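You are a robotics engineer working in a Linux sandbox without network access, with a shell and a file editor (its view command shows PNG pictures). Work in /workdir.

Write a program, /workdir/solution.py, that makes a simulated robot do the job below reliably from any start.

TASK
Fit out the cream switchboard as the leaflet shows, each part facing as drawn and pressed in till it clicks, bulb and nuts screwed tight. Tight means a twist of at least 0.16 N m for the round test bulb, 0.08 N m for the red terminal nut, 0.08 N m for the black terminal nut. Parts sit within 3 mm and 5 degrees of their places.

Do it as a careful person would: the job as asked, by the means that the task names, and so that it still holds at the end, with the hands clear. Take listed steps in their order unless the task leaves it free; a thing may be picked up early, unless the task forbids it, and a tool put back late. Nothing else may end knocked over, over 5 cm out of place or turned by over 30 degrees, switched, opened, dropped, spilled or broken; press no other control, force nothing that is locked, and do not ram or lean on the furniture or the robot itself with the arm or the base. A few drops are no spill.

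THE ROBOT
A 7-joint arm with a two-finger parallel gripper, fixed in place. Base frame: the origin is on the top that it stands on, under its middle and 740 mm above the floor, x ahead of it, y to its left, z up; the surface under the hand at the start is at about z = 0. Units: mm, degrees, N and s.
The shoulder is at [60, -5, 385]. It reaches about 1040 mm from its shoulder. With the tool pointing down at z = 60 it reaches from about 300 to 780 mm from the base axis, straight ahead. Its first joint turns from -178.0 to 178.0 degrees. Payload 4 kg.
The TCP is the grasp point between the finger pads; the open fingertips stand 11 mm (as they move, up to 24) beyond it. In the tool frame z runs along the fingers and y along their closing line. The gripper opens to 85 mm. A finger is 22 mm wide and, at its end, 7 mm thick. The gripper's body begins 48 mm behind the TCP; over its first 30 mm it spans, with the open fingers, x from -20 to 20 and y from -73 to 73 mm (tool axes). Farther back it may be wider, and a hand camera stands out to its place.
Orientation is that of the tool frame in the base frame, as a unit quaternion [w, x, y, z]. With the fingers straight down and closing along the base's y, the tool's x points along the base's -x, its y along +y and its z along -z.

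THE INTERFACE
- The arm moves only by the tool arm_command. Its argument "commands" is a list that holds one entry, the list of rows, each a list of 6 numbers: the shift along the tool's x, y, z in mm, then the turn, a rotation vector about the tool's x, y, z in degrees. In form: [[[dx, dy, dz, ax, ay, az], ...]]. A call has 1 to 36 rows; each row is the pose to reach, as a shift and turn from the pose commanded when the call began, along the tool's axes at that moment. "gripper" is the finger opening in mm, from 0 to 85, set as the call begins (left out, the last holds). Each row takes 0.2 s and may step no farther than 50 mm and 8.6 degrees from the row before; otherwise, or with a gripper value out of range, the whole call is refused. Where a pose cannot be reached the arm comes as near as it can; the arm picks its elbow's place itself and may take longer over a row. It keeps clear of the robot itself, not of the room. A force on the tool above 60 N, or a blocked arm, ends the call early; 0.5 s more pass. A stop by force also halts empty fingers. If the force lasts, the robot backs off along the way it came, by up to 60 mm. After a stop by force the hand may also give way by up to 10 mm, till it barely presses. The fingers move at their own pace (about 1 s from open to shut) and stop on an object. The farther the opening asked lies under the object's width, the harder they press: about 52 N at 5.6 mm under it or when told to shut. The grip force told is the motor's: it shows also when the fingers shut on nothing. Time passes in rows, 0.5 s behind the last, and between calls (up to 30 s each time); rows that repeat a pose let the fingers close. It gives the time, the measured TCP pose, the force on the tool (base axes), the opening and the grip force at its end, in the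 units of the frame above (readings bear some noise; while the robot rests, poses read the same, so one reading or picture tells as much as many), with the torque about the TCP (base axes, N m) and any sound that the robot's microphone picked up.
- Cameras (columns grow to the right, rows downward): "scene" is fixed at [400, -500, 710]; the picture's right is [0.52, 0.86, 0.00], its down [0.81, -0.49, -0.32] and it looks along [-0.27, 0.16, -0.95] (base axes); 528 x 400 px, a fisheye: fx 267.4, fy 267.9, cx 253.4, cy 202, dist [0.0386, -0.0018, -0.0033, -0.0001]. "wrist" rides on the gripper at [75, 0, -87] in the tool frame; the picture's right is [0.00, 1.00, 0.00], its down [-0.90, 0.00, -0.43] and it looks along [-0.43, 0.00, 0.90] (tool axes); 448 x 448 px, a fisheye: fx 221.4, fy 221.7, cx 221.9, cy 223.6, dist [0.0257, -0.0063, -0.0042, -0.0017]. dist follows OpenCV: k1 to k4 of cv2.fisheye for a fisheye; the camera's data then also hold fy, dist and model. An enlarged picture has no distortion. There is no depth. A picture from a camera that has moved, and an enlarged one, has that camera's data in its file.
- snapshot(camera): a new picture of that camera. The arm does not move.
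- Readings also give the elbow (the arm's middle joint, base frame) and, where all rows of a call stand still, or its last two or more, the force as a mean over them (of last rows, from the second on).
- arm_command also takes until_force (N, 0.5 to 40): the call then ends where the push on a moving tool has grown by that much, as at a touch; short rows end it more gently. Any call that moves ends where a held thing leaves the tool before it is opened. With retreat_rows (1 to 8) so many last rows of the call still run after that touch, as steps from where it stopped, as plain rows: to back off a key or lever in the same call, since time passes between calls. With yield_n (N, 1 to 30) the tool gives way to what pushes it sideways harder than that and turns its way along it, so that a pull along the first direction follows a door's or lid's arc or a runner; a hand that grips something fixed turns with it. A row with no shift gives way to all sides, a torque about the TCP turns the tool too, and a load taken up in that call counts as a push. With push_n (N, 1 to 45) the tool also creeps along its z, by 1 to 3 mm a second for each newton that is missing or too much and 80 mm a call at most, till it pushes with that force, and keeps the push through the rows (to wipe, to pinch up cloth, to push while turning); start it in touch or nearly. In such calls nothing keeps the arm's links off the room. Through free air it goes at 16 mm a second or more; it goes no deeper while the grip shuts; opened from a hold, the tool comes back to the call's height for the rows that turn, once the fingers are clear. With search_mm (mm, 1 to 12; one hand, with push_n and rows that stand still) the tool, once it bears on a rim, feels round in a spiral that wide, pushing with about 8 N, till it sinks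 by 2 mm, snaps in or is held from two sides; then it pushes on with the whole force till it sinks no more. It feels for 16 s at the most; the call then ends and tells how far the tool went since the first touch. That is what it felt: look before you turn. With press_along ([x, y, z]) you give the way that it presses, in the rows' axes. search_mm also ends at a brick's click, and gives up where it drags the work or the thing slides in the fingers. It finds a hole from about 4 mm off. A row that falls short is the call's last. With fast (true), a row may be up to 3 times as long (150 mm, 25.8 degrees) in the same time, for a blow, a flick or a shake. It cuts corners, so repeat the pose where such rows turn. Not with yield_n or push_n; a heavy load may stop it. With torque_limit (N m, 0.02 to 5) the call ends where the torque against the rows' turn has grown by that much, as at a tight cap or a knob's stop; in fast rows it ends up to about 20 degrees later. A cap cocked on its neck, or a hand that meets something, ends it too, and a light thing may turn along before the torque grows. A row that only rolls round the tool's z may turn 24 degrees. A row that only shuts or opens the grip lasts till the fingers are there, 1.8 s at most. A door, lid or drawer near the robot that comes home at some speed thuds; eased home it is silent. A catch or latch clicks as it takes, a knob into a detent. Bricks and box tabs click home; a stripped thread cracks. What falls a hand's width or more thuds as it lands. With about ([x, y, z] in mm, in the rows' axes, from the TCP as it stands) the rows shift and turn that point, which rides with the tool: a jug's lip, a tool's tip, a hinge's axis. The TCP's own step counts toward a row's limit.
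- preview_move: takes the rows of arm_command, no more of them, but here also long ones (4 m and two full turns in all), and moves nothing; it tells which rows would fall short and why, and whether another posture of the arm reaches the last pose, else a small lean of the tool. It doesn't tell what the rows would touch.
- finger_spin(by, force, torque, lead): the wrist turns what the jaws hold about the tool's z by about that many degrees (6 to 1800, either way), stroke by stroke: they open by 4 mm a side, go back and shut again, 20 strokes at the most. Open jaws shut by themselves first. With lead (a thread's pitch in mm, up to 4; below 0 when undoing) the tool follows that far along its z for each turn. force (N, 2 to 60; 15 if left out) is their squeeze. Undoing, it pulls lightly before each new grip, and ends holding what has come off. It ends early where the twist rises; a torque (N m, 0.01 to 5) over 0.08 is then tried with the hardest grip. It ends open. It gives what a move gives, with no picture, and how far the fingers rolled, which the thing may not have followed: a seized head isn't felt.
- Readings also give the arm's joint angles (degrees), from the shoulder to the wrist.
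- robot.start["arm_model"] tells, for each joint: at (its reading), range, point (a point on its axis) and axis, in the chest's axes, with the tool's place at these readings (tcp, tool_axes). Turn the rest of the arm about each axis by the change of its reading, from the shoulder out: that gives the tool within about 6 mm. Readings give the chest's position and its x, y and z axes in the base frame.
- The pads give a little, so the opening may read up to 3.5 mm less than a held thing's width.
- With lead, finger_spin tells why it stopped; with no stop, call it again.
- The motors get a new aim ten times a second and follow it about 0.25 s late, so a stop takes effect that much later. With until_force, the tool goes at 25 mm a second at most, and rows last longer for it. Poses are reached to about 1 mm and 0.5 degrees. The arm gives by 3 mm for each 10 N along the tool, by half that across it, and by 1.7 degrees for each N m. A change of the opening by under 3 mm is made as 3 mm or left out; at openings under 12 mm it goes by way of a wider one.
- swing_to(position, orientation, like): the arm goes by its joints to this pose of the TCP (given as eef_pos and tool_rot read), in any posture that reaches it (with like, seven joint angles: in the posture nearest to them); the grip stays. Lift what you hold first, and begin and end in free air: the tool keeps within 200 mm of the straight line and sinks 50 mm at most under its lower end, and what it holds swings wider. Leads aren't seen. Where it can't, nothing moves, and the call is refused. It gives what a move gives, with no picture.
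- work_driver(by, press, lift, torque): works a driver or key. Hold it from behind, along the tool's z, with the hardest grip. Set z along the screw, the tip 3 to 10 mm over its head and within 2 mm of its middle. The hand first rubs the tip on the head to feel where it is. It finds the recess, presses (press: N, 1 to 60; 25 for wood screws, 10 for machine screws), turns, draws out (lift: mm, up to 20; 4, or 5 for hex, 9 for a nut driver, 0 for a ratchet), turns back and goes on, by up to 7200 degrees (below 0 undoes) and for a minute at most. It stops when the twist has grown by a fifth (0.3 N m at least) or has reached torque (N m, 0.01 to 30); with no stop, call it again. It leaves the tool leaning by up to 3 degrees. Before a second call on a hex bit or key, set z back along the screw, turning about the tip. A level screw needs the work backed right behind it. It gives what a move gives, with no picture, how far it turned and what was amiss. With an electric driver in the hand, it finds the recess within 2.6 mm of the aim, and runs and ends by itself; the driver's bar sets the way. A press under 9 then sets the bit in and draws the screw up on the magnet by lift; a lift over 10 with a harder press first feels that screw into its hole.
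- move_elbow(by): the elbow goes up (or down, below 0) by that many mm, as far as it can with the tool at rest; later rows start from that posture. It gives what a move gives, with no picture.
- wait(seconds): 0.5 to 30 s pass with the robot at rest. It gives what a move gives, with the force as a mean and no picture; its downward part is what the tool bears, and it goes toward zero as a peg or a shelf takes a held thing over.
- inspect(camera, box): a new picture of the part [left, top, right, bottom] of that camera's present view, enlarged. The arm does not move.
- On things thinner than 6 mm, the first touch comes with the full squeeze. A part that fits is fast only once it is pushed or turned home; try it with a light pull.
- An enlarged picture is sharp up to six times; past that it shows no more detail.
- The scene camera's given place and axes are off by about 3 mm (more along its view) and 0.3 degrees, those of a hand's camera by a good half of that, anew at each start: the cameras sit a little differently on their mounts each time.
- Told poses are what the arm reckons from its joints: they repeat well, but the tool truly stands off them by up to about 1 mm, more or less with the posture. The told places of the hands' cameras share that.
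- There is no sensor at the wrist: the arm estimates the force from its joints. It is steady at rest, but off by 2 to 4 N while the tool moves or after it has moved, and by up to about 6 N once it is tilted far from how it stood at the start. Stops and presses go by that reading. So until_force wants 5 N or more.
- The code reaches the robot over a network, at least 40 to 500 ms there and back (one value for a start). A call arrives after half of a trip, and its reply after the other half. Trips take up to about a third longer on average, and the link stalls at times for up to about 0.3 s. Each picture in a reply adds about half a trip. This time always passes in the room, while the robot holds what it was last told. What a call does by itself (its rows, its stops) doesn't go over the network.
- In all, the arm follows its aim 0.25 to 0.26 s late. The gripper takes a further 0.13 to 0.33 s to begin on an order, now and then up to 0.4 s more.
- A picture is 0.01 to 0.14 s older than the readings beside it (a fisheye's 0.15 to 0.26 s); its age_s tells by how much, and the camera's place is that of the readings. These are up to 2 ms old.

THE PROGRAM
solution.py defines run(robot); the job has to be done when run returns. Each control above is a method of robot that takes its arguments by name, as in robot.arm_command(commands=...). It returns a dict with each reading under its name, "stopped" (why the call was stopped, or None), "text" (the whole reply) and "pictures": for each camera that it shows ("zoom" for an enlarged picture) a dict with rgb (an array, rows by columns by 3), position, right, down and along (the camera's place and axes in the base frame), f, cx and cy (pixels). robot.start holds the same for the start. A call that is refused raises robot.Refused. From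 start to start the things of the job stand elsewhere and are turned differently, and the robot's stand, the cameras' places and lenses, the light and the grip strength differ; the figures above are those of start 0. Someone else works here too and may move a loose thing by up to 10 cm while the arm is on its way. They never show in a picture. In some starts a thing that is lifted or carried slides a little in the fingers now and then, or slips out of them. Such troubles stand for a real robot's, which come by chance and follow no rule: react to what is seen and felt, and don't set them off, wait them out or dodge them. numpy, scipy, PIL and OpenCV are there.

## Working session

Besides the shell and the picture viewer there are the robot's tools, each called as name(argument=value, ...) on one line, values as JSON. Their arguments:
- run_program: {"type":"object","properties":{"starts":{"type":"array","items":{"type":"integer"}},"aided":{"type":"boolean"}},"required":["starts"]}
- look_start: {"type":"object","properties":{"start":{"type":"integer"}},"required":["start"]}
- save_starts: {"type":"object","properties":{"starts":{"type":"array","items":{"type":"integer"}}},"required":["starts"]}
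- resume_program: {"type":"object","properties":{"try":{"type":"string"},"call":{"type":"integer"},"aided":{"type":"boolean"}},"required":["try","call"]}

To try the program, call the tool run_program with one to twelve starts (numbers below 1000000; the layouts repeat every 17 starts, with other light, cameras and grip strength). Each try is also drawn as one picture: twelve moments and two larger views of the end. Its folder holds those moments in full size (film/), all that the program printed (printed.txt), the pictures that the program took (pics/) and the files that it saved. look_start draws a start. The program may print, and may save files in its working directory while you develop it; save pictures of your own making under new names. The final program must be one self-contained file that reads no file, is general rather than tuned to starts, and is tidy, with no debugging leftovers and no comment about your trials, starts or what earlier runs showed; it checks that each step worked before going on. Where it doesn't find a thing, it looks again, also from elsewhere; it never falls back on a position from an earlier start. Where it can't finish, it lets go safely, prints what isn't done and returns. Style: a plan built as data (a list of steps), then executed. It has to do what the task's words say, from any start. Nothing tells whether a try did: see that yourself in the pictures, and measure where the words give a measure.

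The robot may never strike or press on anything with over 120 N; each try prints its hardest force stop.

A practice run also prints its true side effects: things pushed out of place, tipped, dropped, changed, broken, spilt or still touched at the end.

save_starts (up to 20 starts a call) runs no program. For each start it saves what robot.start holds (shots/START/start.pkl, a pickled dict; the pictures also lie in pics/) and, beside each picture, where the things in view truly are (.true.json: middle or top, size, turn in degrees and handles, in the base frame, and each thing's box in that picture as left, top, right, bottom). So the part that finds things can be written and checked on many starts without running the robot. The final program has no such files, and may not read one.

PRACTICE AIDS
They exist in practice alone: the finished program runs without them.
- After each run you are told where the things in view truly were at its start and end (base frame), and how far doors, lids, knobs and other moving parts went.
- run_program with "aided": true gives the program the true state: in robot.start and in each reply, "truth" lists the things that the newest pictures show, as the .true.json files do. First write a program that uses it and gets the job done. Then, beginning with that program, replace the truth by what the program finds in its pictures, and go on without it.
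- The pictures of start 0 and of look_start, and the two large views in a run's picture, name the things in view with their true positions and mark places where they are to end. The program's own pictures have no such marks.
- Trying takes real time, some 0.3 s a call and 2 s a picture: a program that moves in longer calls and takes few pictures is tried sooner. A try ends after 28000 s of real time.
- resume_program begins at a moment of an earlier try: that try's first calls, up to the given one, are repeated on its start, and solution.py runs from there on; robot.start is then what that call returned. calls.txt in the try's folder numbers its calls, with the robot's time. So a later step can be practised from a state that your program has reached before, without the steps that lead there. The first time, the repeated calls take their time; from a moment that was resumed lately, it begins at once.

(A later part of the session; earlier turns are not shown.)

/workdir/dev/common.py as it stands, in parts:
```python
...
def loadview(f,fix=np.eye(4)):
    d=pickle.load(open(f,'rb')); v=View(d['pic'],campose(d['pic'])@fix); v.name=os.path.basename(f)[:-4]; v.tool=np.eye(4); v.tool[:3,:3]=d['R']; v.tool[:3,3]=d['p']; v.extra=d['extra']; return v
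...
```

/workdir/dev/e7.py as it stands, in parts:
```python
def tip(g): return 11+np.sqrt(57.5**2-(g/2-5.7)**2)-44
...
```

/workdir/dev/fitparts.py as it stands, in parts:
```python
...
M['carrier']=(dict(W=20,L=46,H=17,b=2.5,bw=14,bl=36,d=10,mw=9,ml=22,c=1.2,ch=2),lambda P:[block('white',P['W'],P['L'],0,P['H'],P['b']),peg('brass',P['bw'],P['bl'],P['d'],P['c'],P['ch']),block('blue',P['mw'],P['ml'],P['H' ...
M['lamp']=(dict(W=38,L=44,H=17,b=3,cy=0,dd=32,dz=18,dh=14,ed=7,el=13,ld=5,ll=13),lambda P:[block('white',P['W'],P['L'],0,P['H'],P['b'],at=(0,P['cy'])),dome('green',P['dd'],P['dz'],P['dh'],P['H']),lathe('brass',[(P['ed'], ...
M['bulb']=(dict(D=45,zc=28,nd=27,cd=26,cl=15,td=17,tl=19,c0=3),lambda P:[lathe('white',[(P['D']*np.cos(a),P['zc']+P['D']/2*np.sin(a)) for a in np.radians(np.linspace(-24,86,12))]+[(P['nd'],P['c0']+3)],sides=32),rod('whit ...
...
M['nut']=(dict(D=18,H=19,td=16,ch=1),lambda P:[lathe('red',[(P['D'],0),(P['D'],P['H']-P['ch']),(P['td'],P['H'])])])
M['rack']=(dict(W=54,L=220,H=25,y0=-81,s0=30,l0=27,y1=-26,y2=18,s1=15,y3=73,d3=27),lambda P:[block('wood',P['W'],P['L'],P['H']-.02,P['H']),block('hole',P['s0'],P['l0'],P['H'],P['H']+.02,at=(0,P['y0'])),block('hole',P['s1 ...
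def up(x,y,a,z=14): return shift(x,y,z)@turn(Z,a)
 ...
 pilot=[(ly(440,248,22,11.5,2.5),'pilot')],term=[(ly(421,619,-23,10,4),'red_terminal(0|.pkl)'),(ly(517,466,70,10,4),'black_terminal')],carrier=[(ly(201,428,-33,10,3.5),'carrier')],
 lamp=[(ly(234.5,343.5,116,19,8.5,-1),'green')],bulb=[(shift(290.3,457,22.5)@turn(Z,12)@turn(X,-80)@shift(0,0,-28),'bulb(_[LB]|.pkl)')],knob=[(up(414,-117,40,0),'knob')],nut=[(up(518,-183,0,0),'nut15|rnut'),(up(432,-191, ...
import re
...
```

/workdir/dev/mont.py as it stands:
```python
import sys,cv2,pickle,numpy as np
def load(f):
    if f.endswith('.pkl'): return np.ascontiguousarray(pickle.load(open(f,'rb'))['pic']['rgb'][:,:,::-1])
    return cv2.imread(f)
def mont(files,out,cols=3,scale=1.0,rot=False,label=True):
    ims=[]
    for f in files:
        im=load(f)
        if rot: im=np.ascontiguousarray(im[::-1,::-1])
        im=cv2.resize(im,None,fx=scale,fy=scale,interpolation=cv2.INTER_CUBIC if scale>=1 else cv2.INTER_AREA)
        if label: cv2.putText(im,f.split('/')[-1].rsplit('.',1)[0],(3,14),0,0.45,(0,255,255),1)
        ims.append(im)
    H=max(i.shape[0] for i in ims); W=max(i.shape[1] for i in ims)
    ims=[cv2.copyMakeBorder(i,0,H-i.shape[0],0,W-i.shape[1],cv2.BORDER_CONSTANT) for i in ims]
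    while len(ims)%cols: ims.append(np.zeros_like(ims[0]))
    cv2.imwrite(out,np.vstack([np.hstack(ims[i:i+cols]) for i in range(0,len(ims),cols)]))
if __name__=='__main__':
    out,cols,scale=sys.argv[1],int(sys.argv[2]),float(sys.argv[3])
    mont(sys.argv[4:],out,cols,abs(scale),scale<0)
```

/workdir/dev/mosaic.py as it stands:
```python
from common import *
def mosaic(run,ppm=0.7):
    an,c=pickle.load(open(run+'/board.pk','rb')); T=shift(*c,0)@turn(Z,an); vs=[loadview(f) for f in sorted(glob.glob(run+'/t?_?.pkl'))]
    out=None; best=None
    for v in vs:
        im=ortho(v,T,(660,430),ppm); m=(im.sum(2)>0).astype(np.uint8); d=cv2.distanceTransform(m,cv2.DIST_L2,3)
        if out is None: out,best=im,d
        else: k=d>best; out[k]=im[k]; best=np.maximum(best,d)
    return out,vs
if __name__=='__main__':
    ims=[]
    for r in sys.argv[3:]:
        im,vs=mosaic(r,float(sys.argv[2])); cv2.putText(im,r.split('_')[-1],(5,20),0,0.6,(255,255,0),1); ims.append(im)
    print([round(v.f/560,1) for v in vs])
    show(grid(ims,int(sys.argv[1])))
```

```bash
cd /workdir && head -75 runs/010_start0/printed.txt | cut -c1-260
```

```text
swing [400 -20 200] [ -3.  23.   0. 123.  -0.  34.  33.] -> [-0.2  0.2  0.4] [ 0.4 -0.   0.7 -0.1 -0.4  0.3  0.6] dq 106 dt 6.0 real 1.6 None
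swing [450 -80 120] [-12.  39.   0. 116.  -0.  25.  42.] -> [ 0.3 -0.5 -0.6] [-0.3  0.2 -0.  -0.4  0.1  0.5  0.2] dq 15 dt 1.5 real 0.7 None
grip [450.3, -80.1, 119.9] F [1.1, 1.7, 1.1] T [-0.27, 0.16, 0.05] gap 85.1 0.0 t 8.2 | None | {'mean force': [1.07, 1.66, 1.09], "joints allow a turn about the tool's z of": [280.0, -200.0]}
go [470 -70  45] -> [469.8, -69.4, 44.6] None [-10.0, 50.1, -0.1, 112.8, -0.2, 17.1, 40.1] real 0.4 t 9.4
go [470 -70   0] -> [470.4, -70.4, 11.1] stopped in row 25: the force on the tool changed by as much as was asked; the commanded pose now lies on the row's line, as far along as the tool got [-10.1, 54.9, -0.1, 111.9, 0.0, 13.1, 40.0] real 1.5 t 16.1
touch 85 tip 11.2 [470.4, -70.4, 11.1] F [0.5, 2.0, 0.7] T [-0.32, 0.07, 0.05] gap 85.1 0.4 t 16.1 | stopped in row 25: the force on the tool changed by as much as was asked; the commanded pose now lies on the row's line, as far along as the tool got | {"joint
  rest [470.4, -70.4, 11.1] F [0.4, 1.9, 0.6] T [-0.33, 0.11, 0.05] gap 85.1 0.7 t 17.7 | None | {'mean force': [0.42, 1.95, 0.6]}
go [470 -70  60] -> [468.5, -69.9, 60.6] None [-9.4, 47.8, 0.3, 113.1, 0.3, 19.1, 39.4] real 0.3 t 18.6
grip [469.3, -69.8, 60.1] F [1.2, 2.3, 1.3] T [-0.34, 0.1, -0.15] gap 50.5 0.0 t 20.0 | None | {'mean force': [1.16, 2.29, 1.08], "joints allow a turn about the tool's z of": [280.0, -200.0]}
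go [470 -70  45] -> [469.7, -70.2, 44.7] None [-9.8, 50.3, 0.1, 112.2, 0.3, 18.1, 39.5] real 0.2 t 20.7
go [470 -70   0] -> [471.0, -69.9, 21.1] stopped in row 20: the force on the tool changed by as much as was asked; the commanded pose now lies on the row's line, as far along as the tool got [-10.1, 53.5, -0.3, 112.1, 0.4, 14.2, 39.5] real 1.5 t 26.5
touch 50 tip 21.2 [471.0, -69.9, 21.1] F [1.1, 1.5, -0.4] T [-0.29, 0.16, 0.0] gap 50.5 0.1 t 26.5 | stopped in row 20: the force on the tool changed by as much as was asked; the commanded pose now lies on the row's line, as far along as the tool got | {"joint
  rest [470.9, -69.9, 21.2] F [1.5, 1.5, -0.6] T [-0.26, 0.2, 0.02] gap 50.5 0.1 t 28.0 | None | {'mean force': [1.41, 1.52, -0.62]}
go [470 -70  60] -> [469.4, -70.0, 60.1] None [-9.9, 48.0, -0.2, 112.8, 0.7, 19.3, 39.2] real 0.5 t 28.9
grip [469.3, -69.3, 59.9] F [0.5, 1.7, 0.6] T [-0.21, 0.04, 0.0] gap 23.2 0.0 t 30.2 | None | {'mean force': [0.48, 1.6, 0.56], "joints allow a turn about the tool's z of": [280.0, -200.0]}
go [470 -70  45] -> [470.3, -70.5, 45.0] None [-9.9, 50.2, -0.1, 112.4, 0.8, 17.7, 39.1] real 0.2 t 31.0
go [470 -70   0] -> [470.9, -70.4, 24.3] stopped in row 17: the force on the tool changed by as much as was asked; the commanded pose now lies on the row's line, as far along as the tool got [-10.3, 53.0, -0.5, 112.5, 0.9, 14.2, 39.2] real 1.1 t 36.2
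touch 23 tip 24.2 [470.9, -70.4, 24.3] F [-0.3, 1.7, 1.1] T [-0.2, -0.05, -0.07] gap 23.2 0.0 t 36.2 | stopped in row 17: the force on the tool changed by as much as was asked; the commanded pose now lies on the row's line, as far along as the tool got | {"joi
  rest [470.9, -70.5, 24.3] F [-0.4, 1.6, 1.0] T [-0.17, -0.07, -0.05] gap 23.2 0.1 t 37.7 | None | {'mean force': [-0.32, 1.58, 1.03]}
go [470 -70  60] -> [469.3, -69.9, 59.6] None [-10.0, 48.1, -0.3, 112.7, 1.0, 19.4, 38.8] real 0.2 t 38.5
grip [469.6, -70.0, 59.8] F [0.4, 0.3, -0.9] T [-0.08, -0.05, -0.09] gap 0.0 38.8 t 39.8 | None | {'mean force': [0.41, 0.33, -0.85], "joints allow a turn about the tool's z of": [280.0, -200.0]}
go [470 -70  45] -> [470.5, -70.0, 45.0] None [-10.7, 50.1, -0.8, 112.5, 1.0, 17.4, 39.2] real 0.3 t 40.6
go [470 -70   0] -> [470.0, -69.9, 24.2] stopped in row 17: the force on the tool changed by as much as was asked; the commanded pose now lies on the row's line, as far along as the tool got [-10.6, 53.1, -0.8, 112.2, 1.2, 14.8, 39.0] real 1.5 t 45.6
touch 0 tip 24.2 [470.0, -69.9, 24.2] F [1.9, 1.1, 0.5] T [-0.2, 0.16, 0.04] gap 0.0 38.3 t 45.6 | stopped in row 17: the force on the tool changed by as much as was asked; the commanded pose now lies on the row's line, as far along as the tool got | {"joints 
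  rest [469.8, -69.9, 24.2] F [1.7, 1.2, 0.4] T [-0.22, 0.18, 0.04] gap 0.0 38.0 t 47.2 | None | {'mean force': [1.85, 1.11, 0.39]}
go [470 -70  60] -> [469.7, -70.0, 59.7] None [-9.7, 47.9, -0.1, 113.2, 1.3, 18.6, 38.4] real 0.5 t 48.0
go [418  -5 100] -> [418.3, -4.5, 100.6] None [-0.3, 39.2, 0.7, 123.8, -0.9, 17.0, 31.6] real 0.4 t 49.3
go [418.   -5.   37.2] -> [418.6, -4.8, 37.2] None [-0.7, 49.4, 0.3, 123.4, -0.7, 7.2, 31.6] real 0.4 t 51.6
grasp [418.5, -5.0, 37.6] F [0.3, 0.7, 1.2] T [-0.16, -0.04, 0.0] gap 50.2 46.0 t 54.1 | None | {'mean force': [0.29, 0.75, 0.94], "joints allow a turn about the tool's z of": [280.0, -220.0]}
t: 54.1
eef_pos: [418.5, -5.0, 37.6]
tool_rot: [0.001, 0.966, 0.258, -0.001]
wrist_force: [0.3, 0.7, 1.2]
mean force: [0.29, 0.75, 0.94]
torque: [-0.16, -0.04, 0.0]
finger_gap: 50.2
finger_force: 46.0
joint angles: [-0.7, 49.3, 0.3, 123.5, -0.7, 7.2, 31.6]
elbow: [379.1, -9.0, 659.1]
joints allow a turn about the tool's z of: [280.0, -220.0]
chest position: [0.0, 0.1, 384.9]
chest axes: [[1.0, 0.0, 0.0], [0.0, 1.0, 0.0], [0.0, 0.0, 1.0]]
held [418.5, -5.0, 37.6] F [0.2, 0.7, 1.2] T [-0.15, -0.05, -0.02] gap 50.2 45.5 t 55.2 | None | {'mean force': [0.19, 0.73, 1.22], "joints allow a turn about the tool's z of": [280.0, -220.0]}
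go [418  -5 130] -> [416.8, -5.1, 130.3] None [-0.7, 34.6, 0.3, 123.3, -0.2, 22.2, 31.1] real 0.6 t 56.4
swing [310. 155. 140.] [  5.  34. -36. 134.  51.  26.   6.] -> [ 0.3 -0.1 -0.3] [-0.1  1.2  0.7 -1.3 -0.5  0.2  1.3] dq 51 dt 3.4 real 1.6 None
go [310.  155.4  95. ] -> [310.4, 155.1, 95.3] None [17.5, 39.9, -19.2, 135.4, 65.0, 13.6, -6.5] real 0.7 t 60.7
above [310.2, 155.1, 95.2] F [0.4, 1.2, 0.1] T [-0.26, 0.0, -0.09] gap 50.2 45.5 t 61.8 | None | {'mean force': [0.41, 1.27, 0.17], "joints allow a turn about the tool's z of": [310.0, -200.0]}
zoom above (448, 448, 3) 582.6 225.1 154.4 real 0.4
go [310.  155.4  60. ] -> [309.9, 156.2, 70.0] stopped in row 20: the force on the tool changed by as much as was asked; the commanded pose now lies on the row's line, as far along as the tool got [26.4, 43.2, -7.5, 135.3, 72.7, 5.6, -14.4] real 2.2 t 66.5
in [309.9, 156.2, 70.0] F [0.3, 3.9, 1.0] T [-0.37, 0.01, -0.02] gap 50.2 45.6 t 66.5 | stopped in row 20: the force on the tool changed by as much as was asked; the commanded pose now lies on the row's line, as far along as the tool got | {"joints allow a tur
t: 66.5
eef_pos: [309.9, 156.2, 70.0]
tool_rot: [0.002, 0.706, 0.708, -0.001]
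wrist_force: [0.3, 3.9, 1.0]
torque: [-0.37, 0.01, -0.02]
finger_gap: 50.2
finger_force: 45.6
joint angles: [26.4, 43.2, -7.5, 135.3, 72.7, 5.6, -14.4]
elbow: [319.9, 122.9, 692.2]
joints allow a turn about the tool's z of: [310.0, -200.0]
chest position: [0.0, 0.1, 384.9]
chest axes: [[1.0, 0.0, 0.0], [0.0, 1.0, 0.0], [0.0, 0.0, 1.0]]
stopped in row 20: the force on the tool changed by as much as was asked; the commanded pose now lies on the row's line, as far along as the tool got
  rest [309.7, 156.2, 70.0] F [1.4, 5.0, 0.0] T [-0.42, 0.02, -0.06] gap 50.2 46.0 t 68.0 | None | {'mean force': [1.22, 4.59, 0.2]}
zoom in (448, 448, 3) 506.6 220.6 118.7 real 0.4
push 10 [309.7, 156.2, 69.9] F [1.2, 4.0, 11.6] T [-0.41, 0.11, -0.04] gap 50.2 45.8 t 70.6 | None | {'mean force': [1.69, 4.93, 9.77], "joints allow a turn about the tool's z of": [320.0, -200.0]}
t: 70.6
eef_pos: [309.7, 156.2, 69.9]
tool_rot: [0.003, 0.707, 0.708, 0.001]
wrist_force: [1.2, 4.0, 11.6]
mean force: [1.69, 4.93, 9.77]
torque: [-0.41, 0.11, -0.04]
finger_gap: 50.2
finger_force: 45.8
joint angles: [27.6, 43.1, -6.0, 135.6, 73.4, 4.5, -15.2]
```

```bash
cd /workdir/dev && python3 mont.py ../tmp/a.png 3 1 ../runs/010_start0/{above_f,above,in,pushed,end}.pkl
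```

```text
(no output)
```

View /workdir/tmp/a.png

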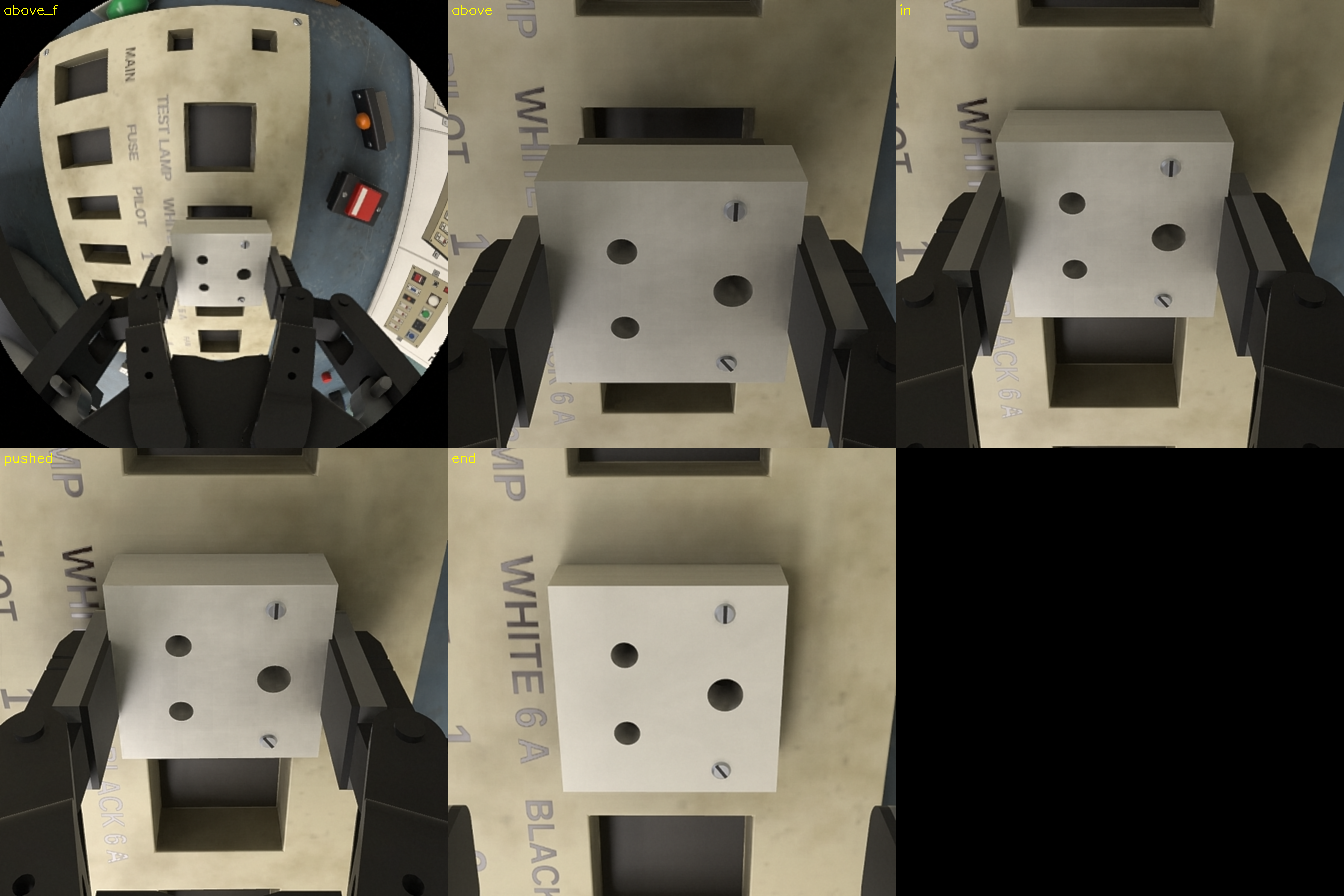

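```bash
cd /workdir
cd dev && python3 mosaic.py 3 0.42 ../runs/009_start{1,2,3,4,5,6,7,8,10,11,12,13}
```

```text
[1.2, 1.3, 1.0, 1.0, 0.8, 1.0, 0.7, 0.9, 1.3, 1.5, 1.3, 1.5, 1.3, 1.3, 1.0, 1.0, 1.4, 1.3, 1.5, 1.3]
```

View /workdir/tmp/a.png

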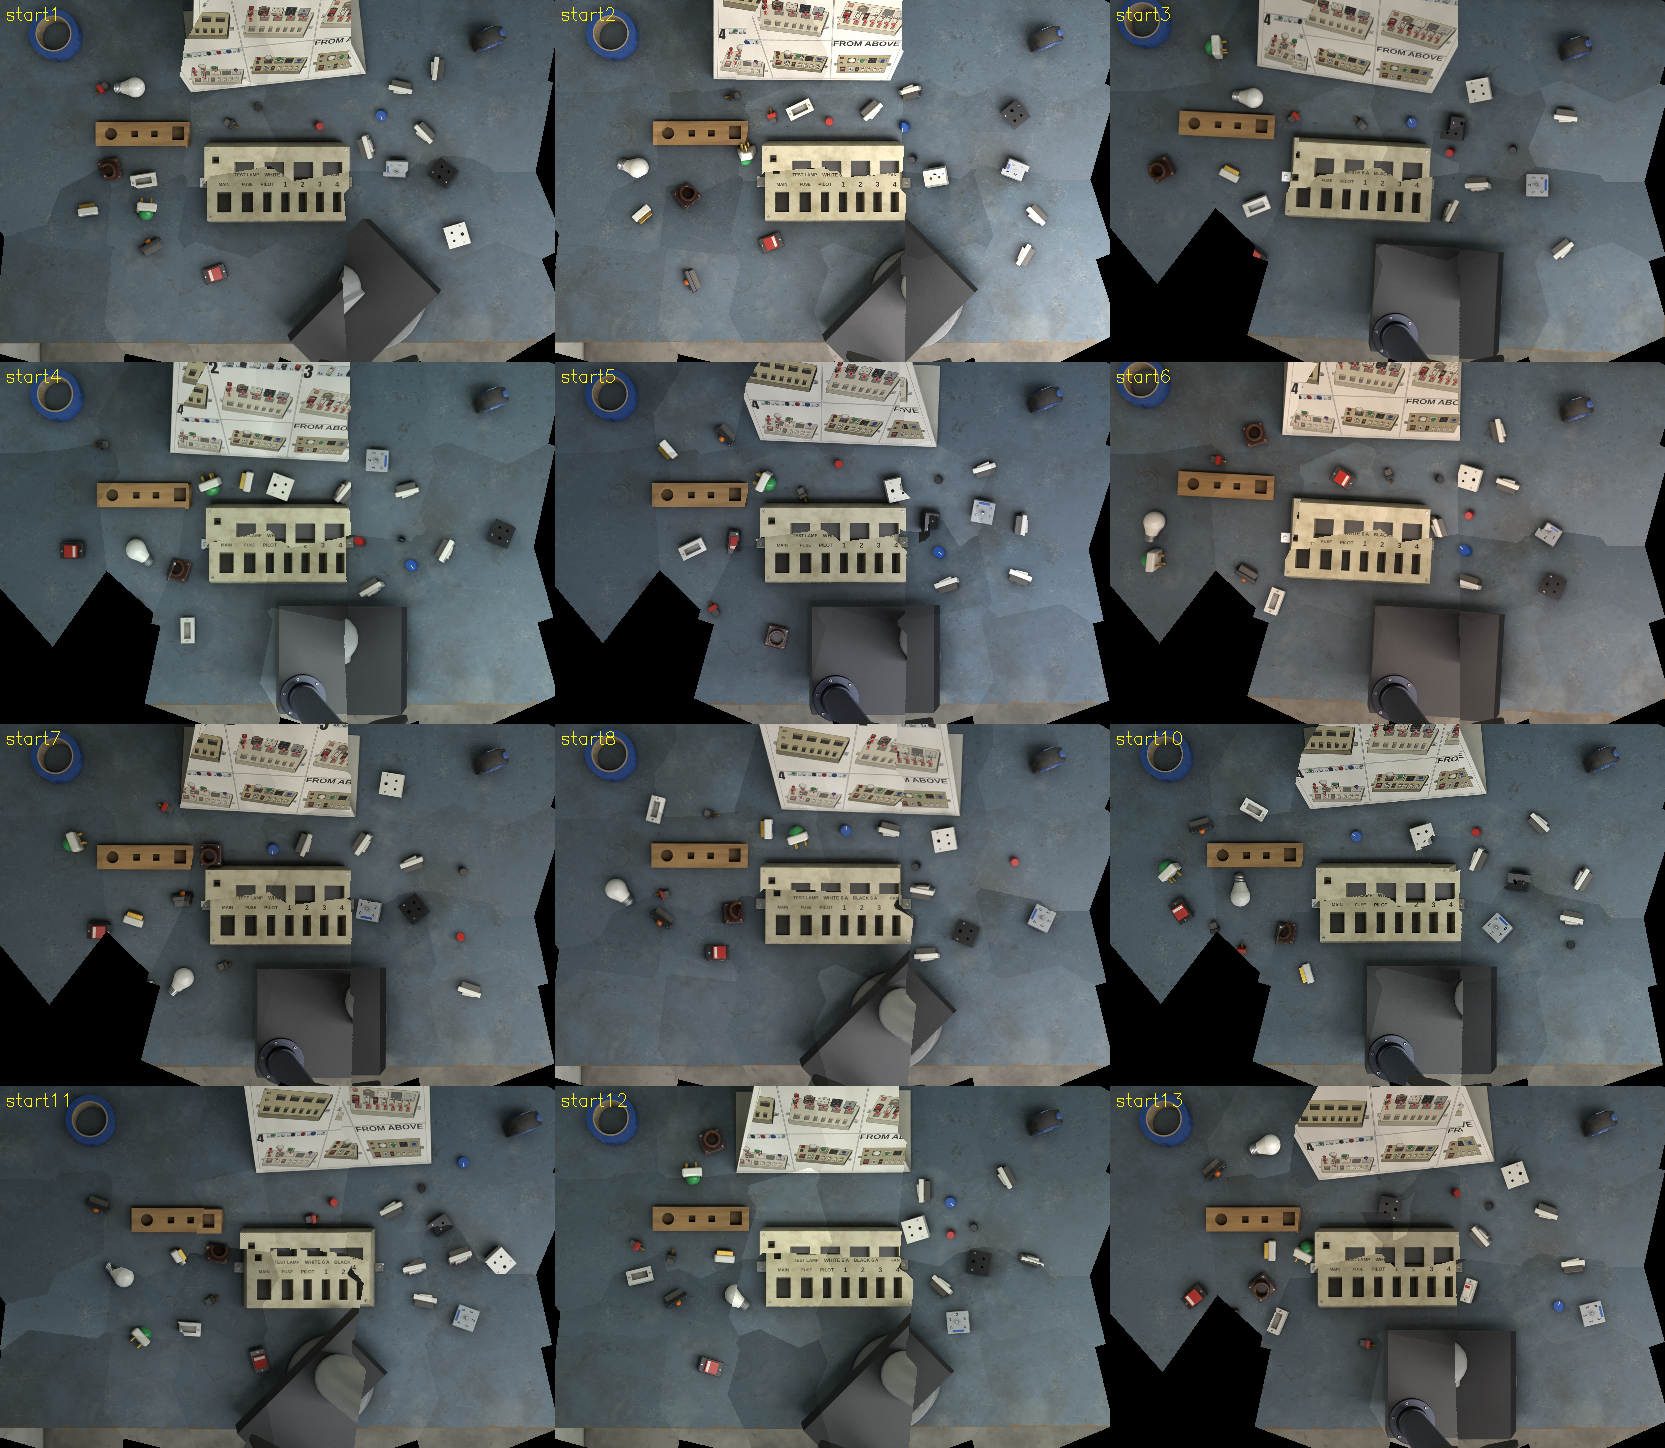

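```bash
cd /workdir/dev && python3 mont.py ../tmp/a.png 5 0.7 ../runs/007_start0/m_green*.pkl ../runs/005_start0/p03_green.pkl ../runs/007_start0/m_rack*.pkl ../runs/007_start0/m_bulb_L*.pkl ../runs/007_start0/m_fuse_base*.pkl ../runs/007_start0/m_bulb_holder*.pkl ../runs/004_start0/p02_bulb_holder.pkl ../runs/007_start0/m_*carrier*.pkl ../runs/007_start0/m_knob_R0*.pkl; ls ../runs/007_start0/m_* | wc -l
```

```text
75Traceback (most recent call last):
  File "/workdir/dev/mont.py", line 19, in <module>
    mont(sys.argv[4:],out,cols,abs(scale),scale<0)
    ~~~~^^^^^^^^^^^^^^^^^^^^^^^^^^^^^^^^^^^^^^^^^^
  File "/workdir/dev/mont.py", line 8, in mont
    im=load(f)
  File "/workdir/dev/mont.py", line 3, in load
    if f.endswith('.pkl'): return np.ascontiguousarray(pickle.load(open(f,'rb'))['pic']['rgb'][:,:,::-1])
                                                                   ~~~~^^^^^^^^
FileNotFoundError: [Errno 2] No such file or directory: '../runs/007_start0/m_knob_R0*.pkl'
```

View /workdir/tmp/a.png

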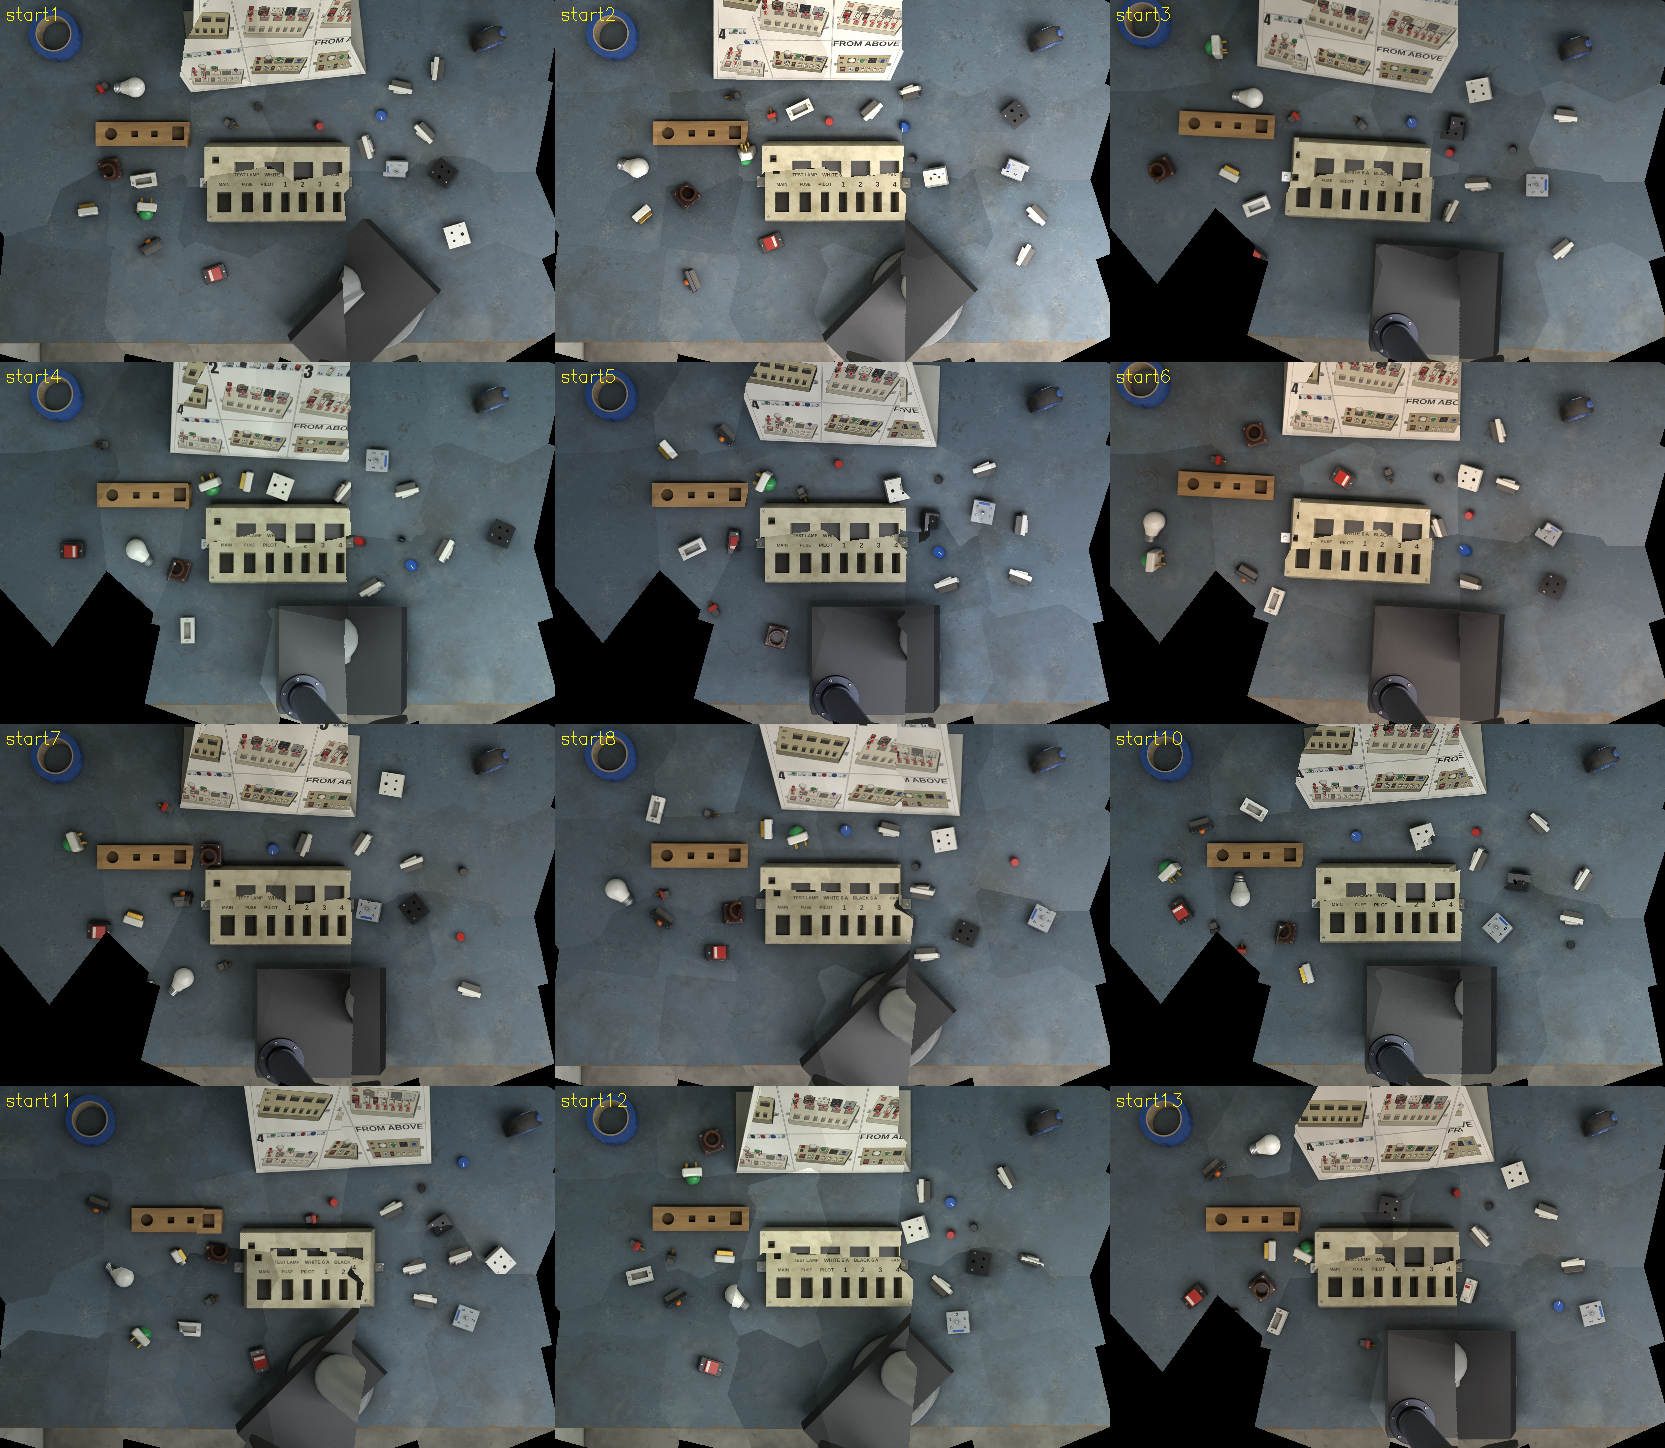

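```bash
cd /workdir/dev && rm ../tmp/a.png; python3 mont.py ../tmp/a.png 6 0.6 ../runs/007_start0/m_green*.pkl ../runs/005_start0/p03_green.pkl ../runs/007_start0/m_rack*.pkl ../runs/007_start0/m_bulb_L*.pkl ../runs/007_start0/m_fuse_base*.pkl ../runs/007_start0/m_bulb_holder*.pkl ../runs/004_start0/p02_bulb_holder.pkl ../runs/007_start0/m_*carrier*.pkl; cd ..; python3 - <<'E'
import json,glob,numpy as np
seen={}
for s in range(17):
    for f in glob.glob(f'shots/{s}/pics/*.true.json'):
        for t in json.load(open(f))['things']:
            seen.setdefault(t['name'],set()).add((tuple(t['size']),t['tilt'],t['centre'][2]))
for k,v in seen.items(): print(k,v)
E
```

```text
red terminal {((20.0, 20.0, 36.0), 90, 10.0)}
black terminal {((20.0, 20.0, 36.0), 90, 10.0)}
bulb holder {((50.0, 50.0, 43.0), 0, 22.0)}
white socket {((50.0, 50.0, 30.0), 0, 15.0)}
black socket {((50.0, 50.0, 30.0), 0, 15.0)}
fan regulator {((50.0, 50.0, 37.0), 0, 19.0)}
main switch {((36.0, 54.0, 31.0), 0, 16.0)}
fuse base {((30.0, 58.0, 28.0), 0, 14.0)}
pilot lamp {((23.0, 54.0, 33.0), 90, 12.0)}
piano switch {((23.0, 54.0, 31.0), 0, 16.0), ((23.0, 54.0, 31.0), 90, 12.0)}
fuse carrier {((20.0, 46.0, 27.0), 90, 10.0)}
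regulator knob {((25.0, 24.0, 17.0), 0, 9.0)}
red terminal nut {((19.0, 18.0, 19.0), 0, 10.0)}
black terminal nut {((19.0, 18.0, 19.0), 0, 10.0)}
```

View /workdir/tmp/a.png

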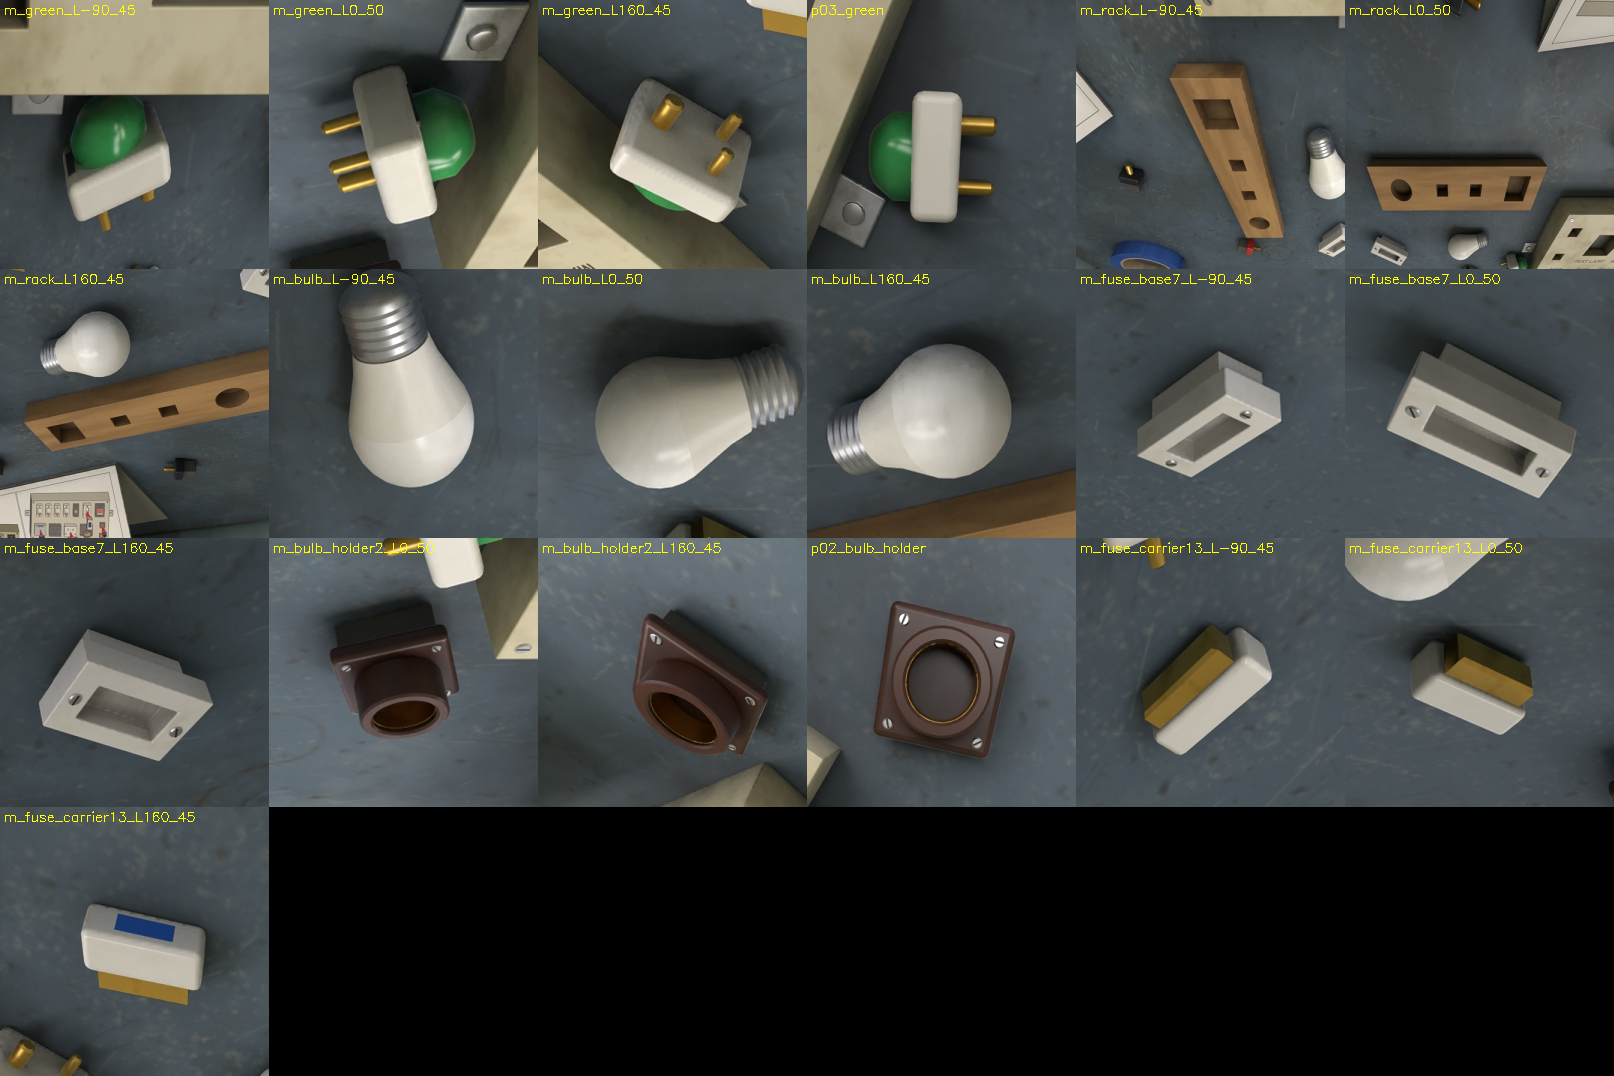

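```bash
cd /workdir/dev && export OMP_NUM_THREADS=1 OPENBLAS_NUM_THREADS=1; python3 - <<'E'
from common import *
for f in sorted(glob.glob('../runs/007_start0/m_green*')+glob.glob('../runs/007_start0/m_bulb_L*'))[::2]:
    e=loadview(f).extra
    e=e['things'] if isinstance(e,dict) else e
    print([t for t in e or [] if 'lamp' in t['name'] and 'green' in t['name'] or 'test' in t['name']][:2])
E
sed -i "s/dome('green',P\['dd'\],P\['dz'\],P\['dh'\],P\['H'\])/dome('green',P['dd'],P['dz'],P['dh'],P['H']).placed(shift(0,P['dy'],0))/; s/M\['lamp'\]=(dict(W=38,L=44,H=17,b=3,cy=0,/M['lamp']=(dict(W=40,L=44,H=18,b=4,cy=0,dy=2,/; s/ed=7,el=13,ld=5,ll=13/ed=7,el=14,ld=4.8,ll=14/; s/ly(234.5,343.5,116,19,8.5,-1)/ly(234.5,343.5,116,20,9,-1)/" fitparts.py
sed -i "s/dict(W=54,L=220,H=25,y0=-81,s0=30,l0=27,y1=-26,y2=18,s1=15,y3=73,d3=27)/dict(W=55,L=217,H=22.4,y0=-77.5,s0=30,l0=27,y1=-22.5,y2=22.5,s1=15.2,y3=77.5,d3=27.5)/; s/up(386,453,0,0)/up(385,457,0,0)/" fitparts.py
python3 fitparts.py lamp rack bulb holder
```

```text
[]
[]
[]
lamp [4]
{'W': 40.27, 'L': 43.97, 'H': 18.15, 'b': 3.96, 'cy': 0.08, 'dy': 0.12, 'dd': 33.53, 'dz': 22.02, 'dh': 11.46, 'ed': 7.03, 'el': 14.49, 'ld': 4.55, 'll': 13.24} med [0.28 0.22 0.41 0.27]
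   [230.  351.2  20.1] [ 0.999 -0.001  0.036]
rack [4]
{'W': 54.93, 'L': 219.56, 'H': 22.51, 'y0': -80.08, 's0': 28.07, 'l0': 27.21, 'y1': -25.02, 'y2': 19.96, 's1': 15.23, 'y3': 74.98, 'd3': 27.53} med [0.06 0.08 0.12 0.14]
   [384.9 464.9   0. ] [0. 0. 1.]
bulb [4]
{'D': 44.94, 'zc': 30.46, 'nd': 26.58, 'cd': 25.66, 'cl': 12.4, 'td': 19.1, 'tl': 16.71, 'c0': 0.6} med [0.2  0.14 0.18 0.22]
   [295.5 428.5  16.3] [-0.026 -0.977  0.211]
holder [3]
{'W': 49.28, 'H': 8.57, 'b': 0.95, 'bw': 41.69, 'd': 15.48, 'od': 37.22, 'td': 33.97, 'th': 27.71, 'ch': -0.17, 'id': 28.53, 'sx': 19.39} med [0.25 0.25 0.15]
   [126.3 332.5  14.3] [0.005 0.016 1.   ]
```

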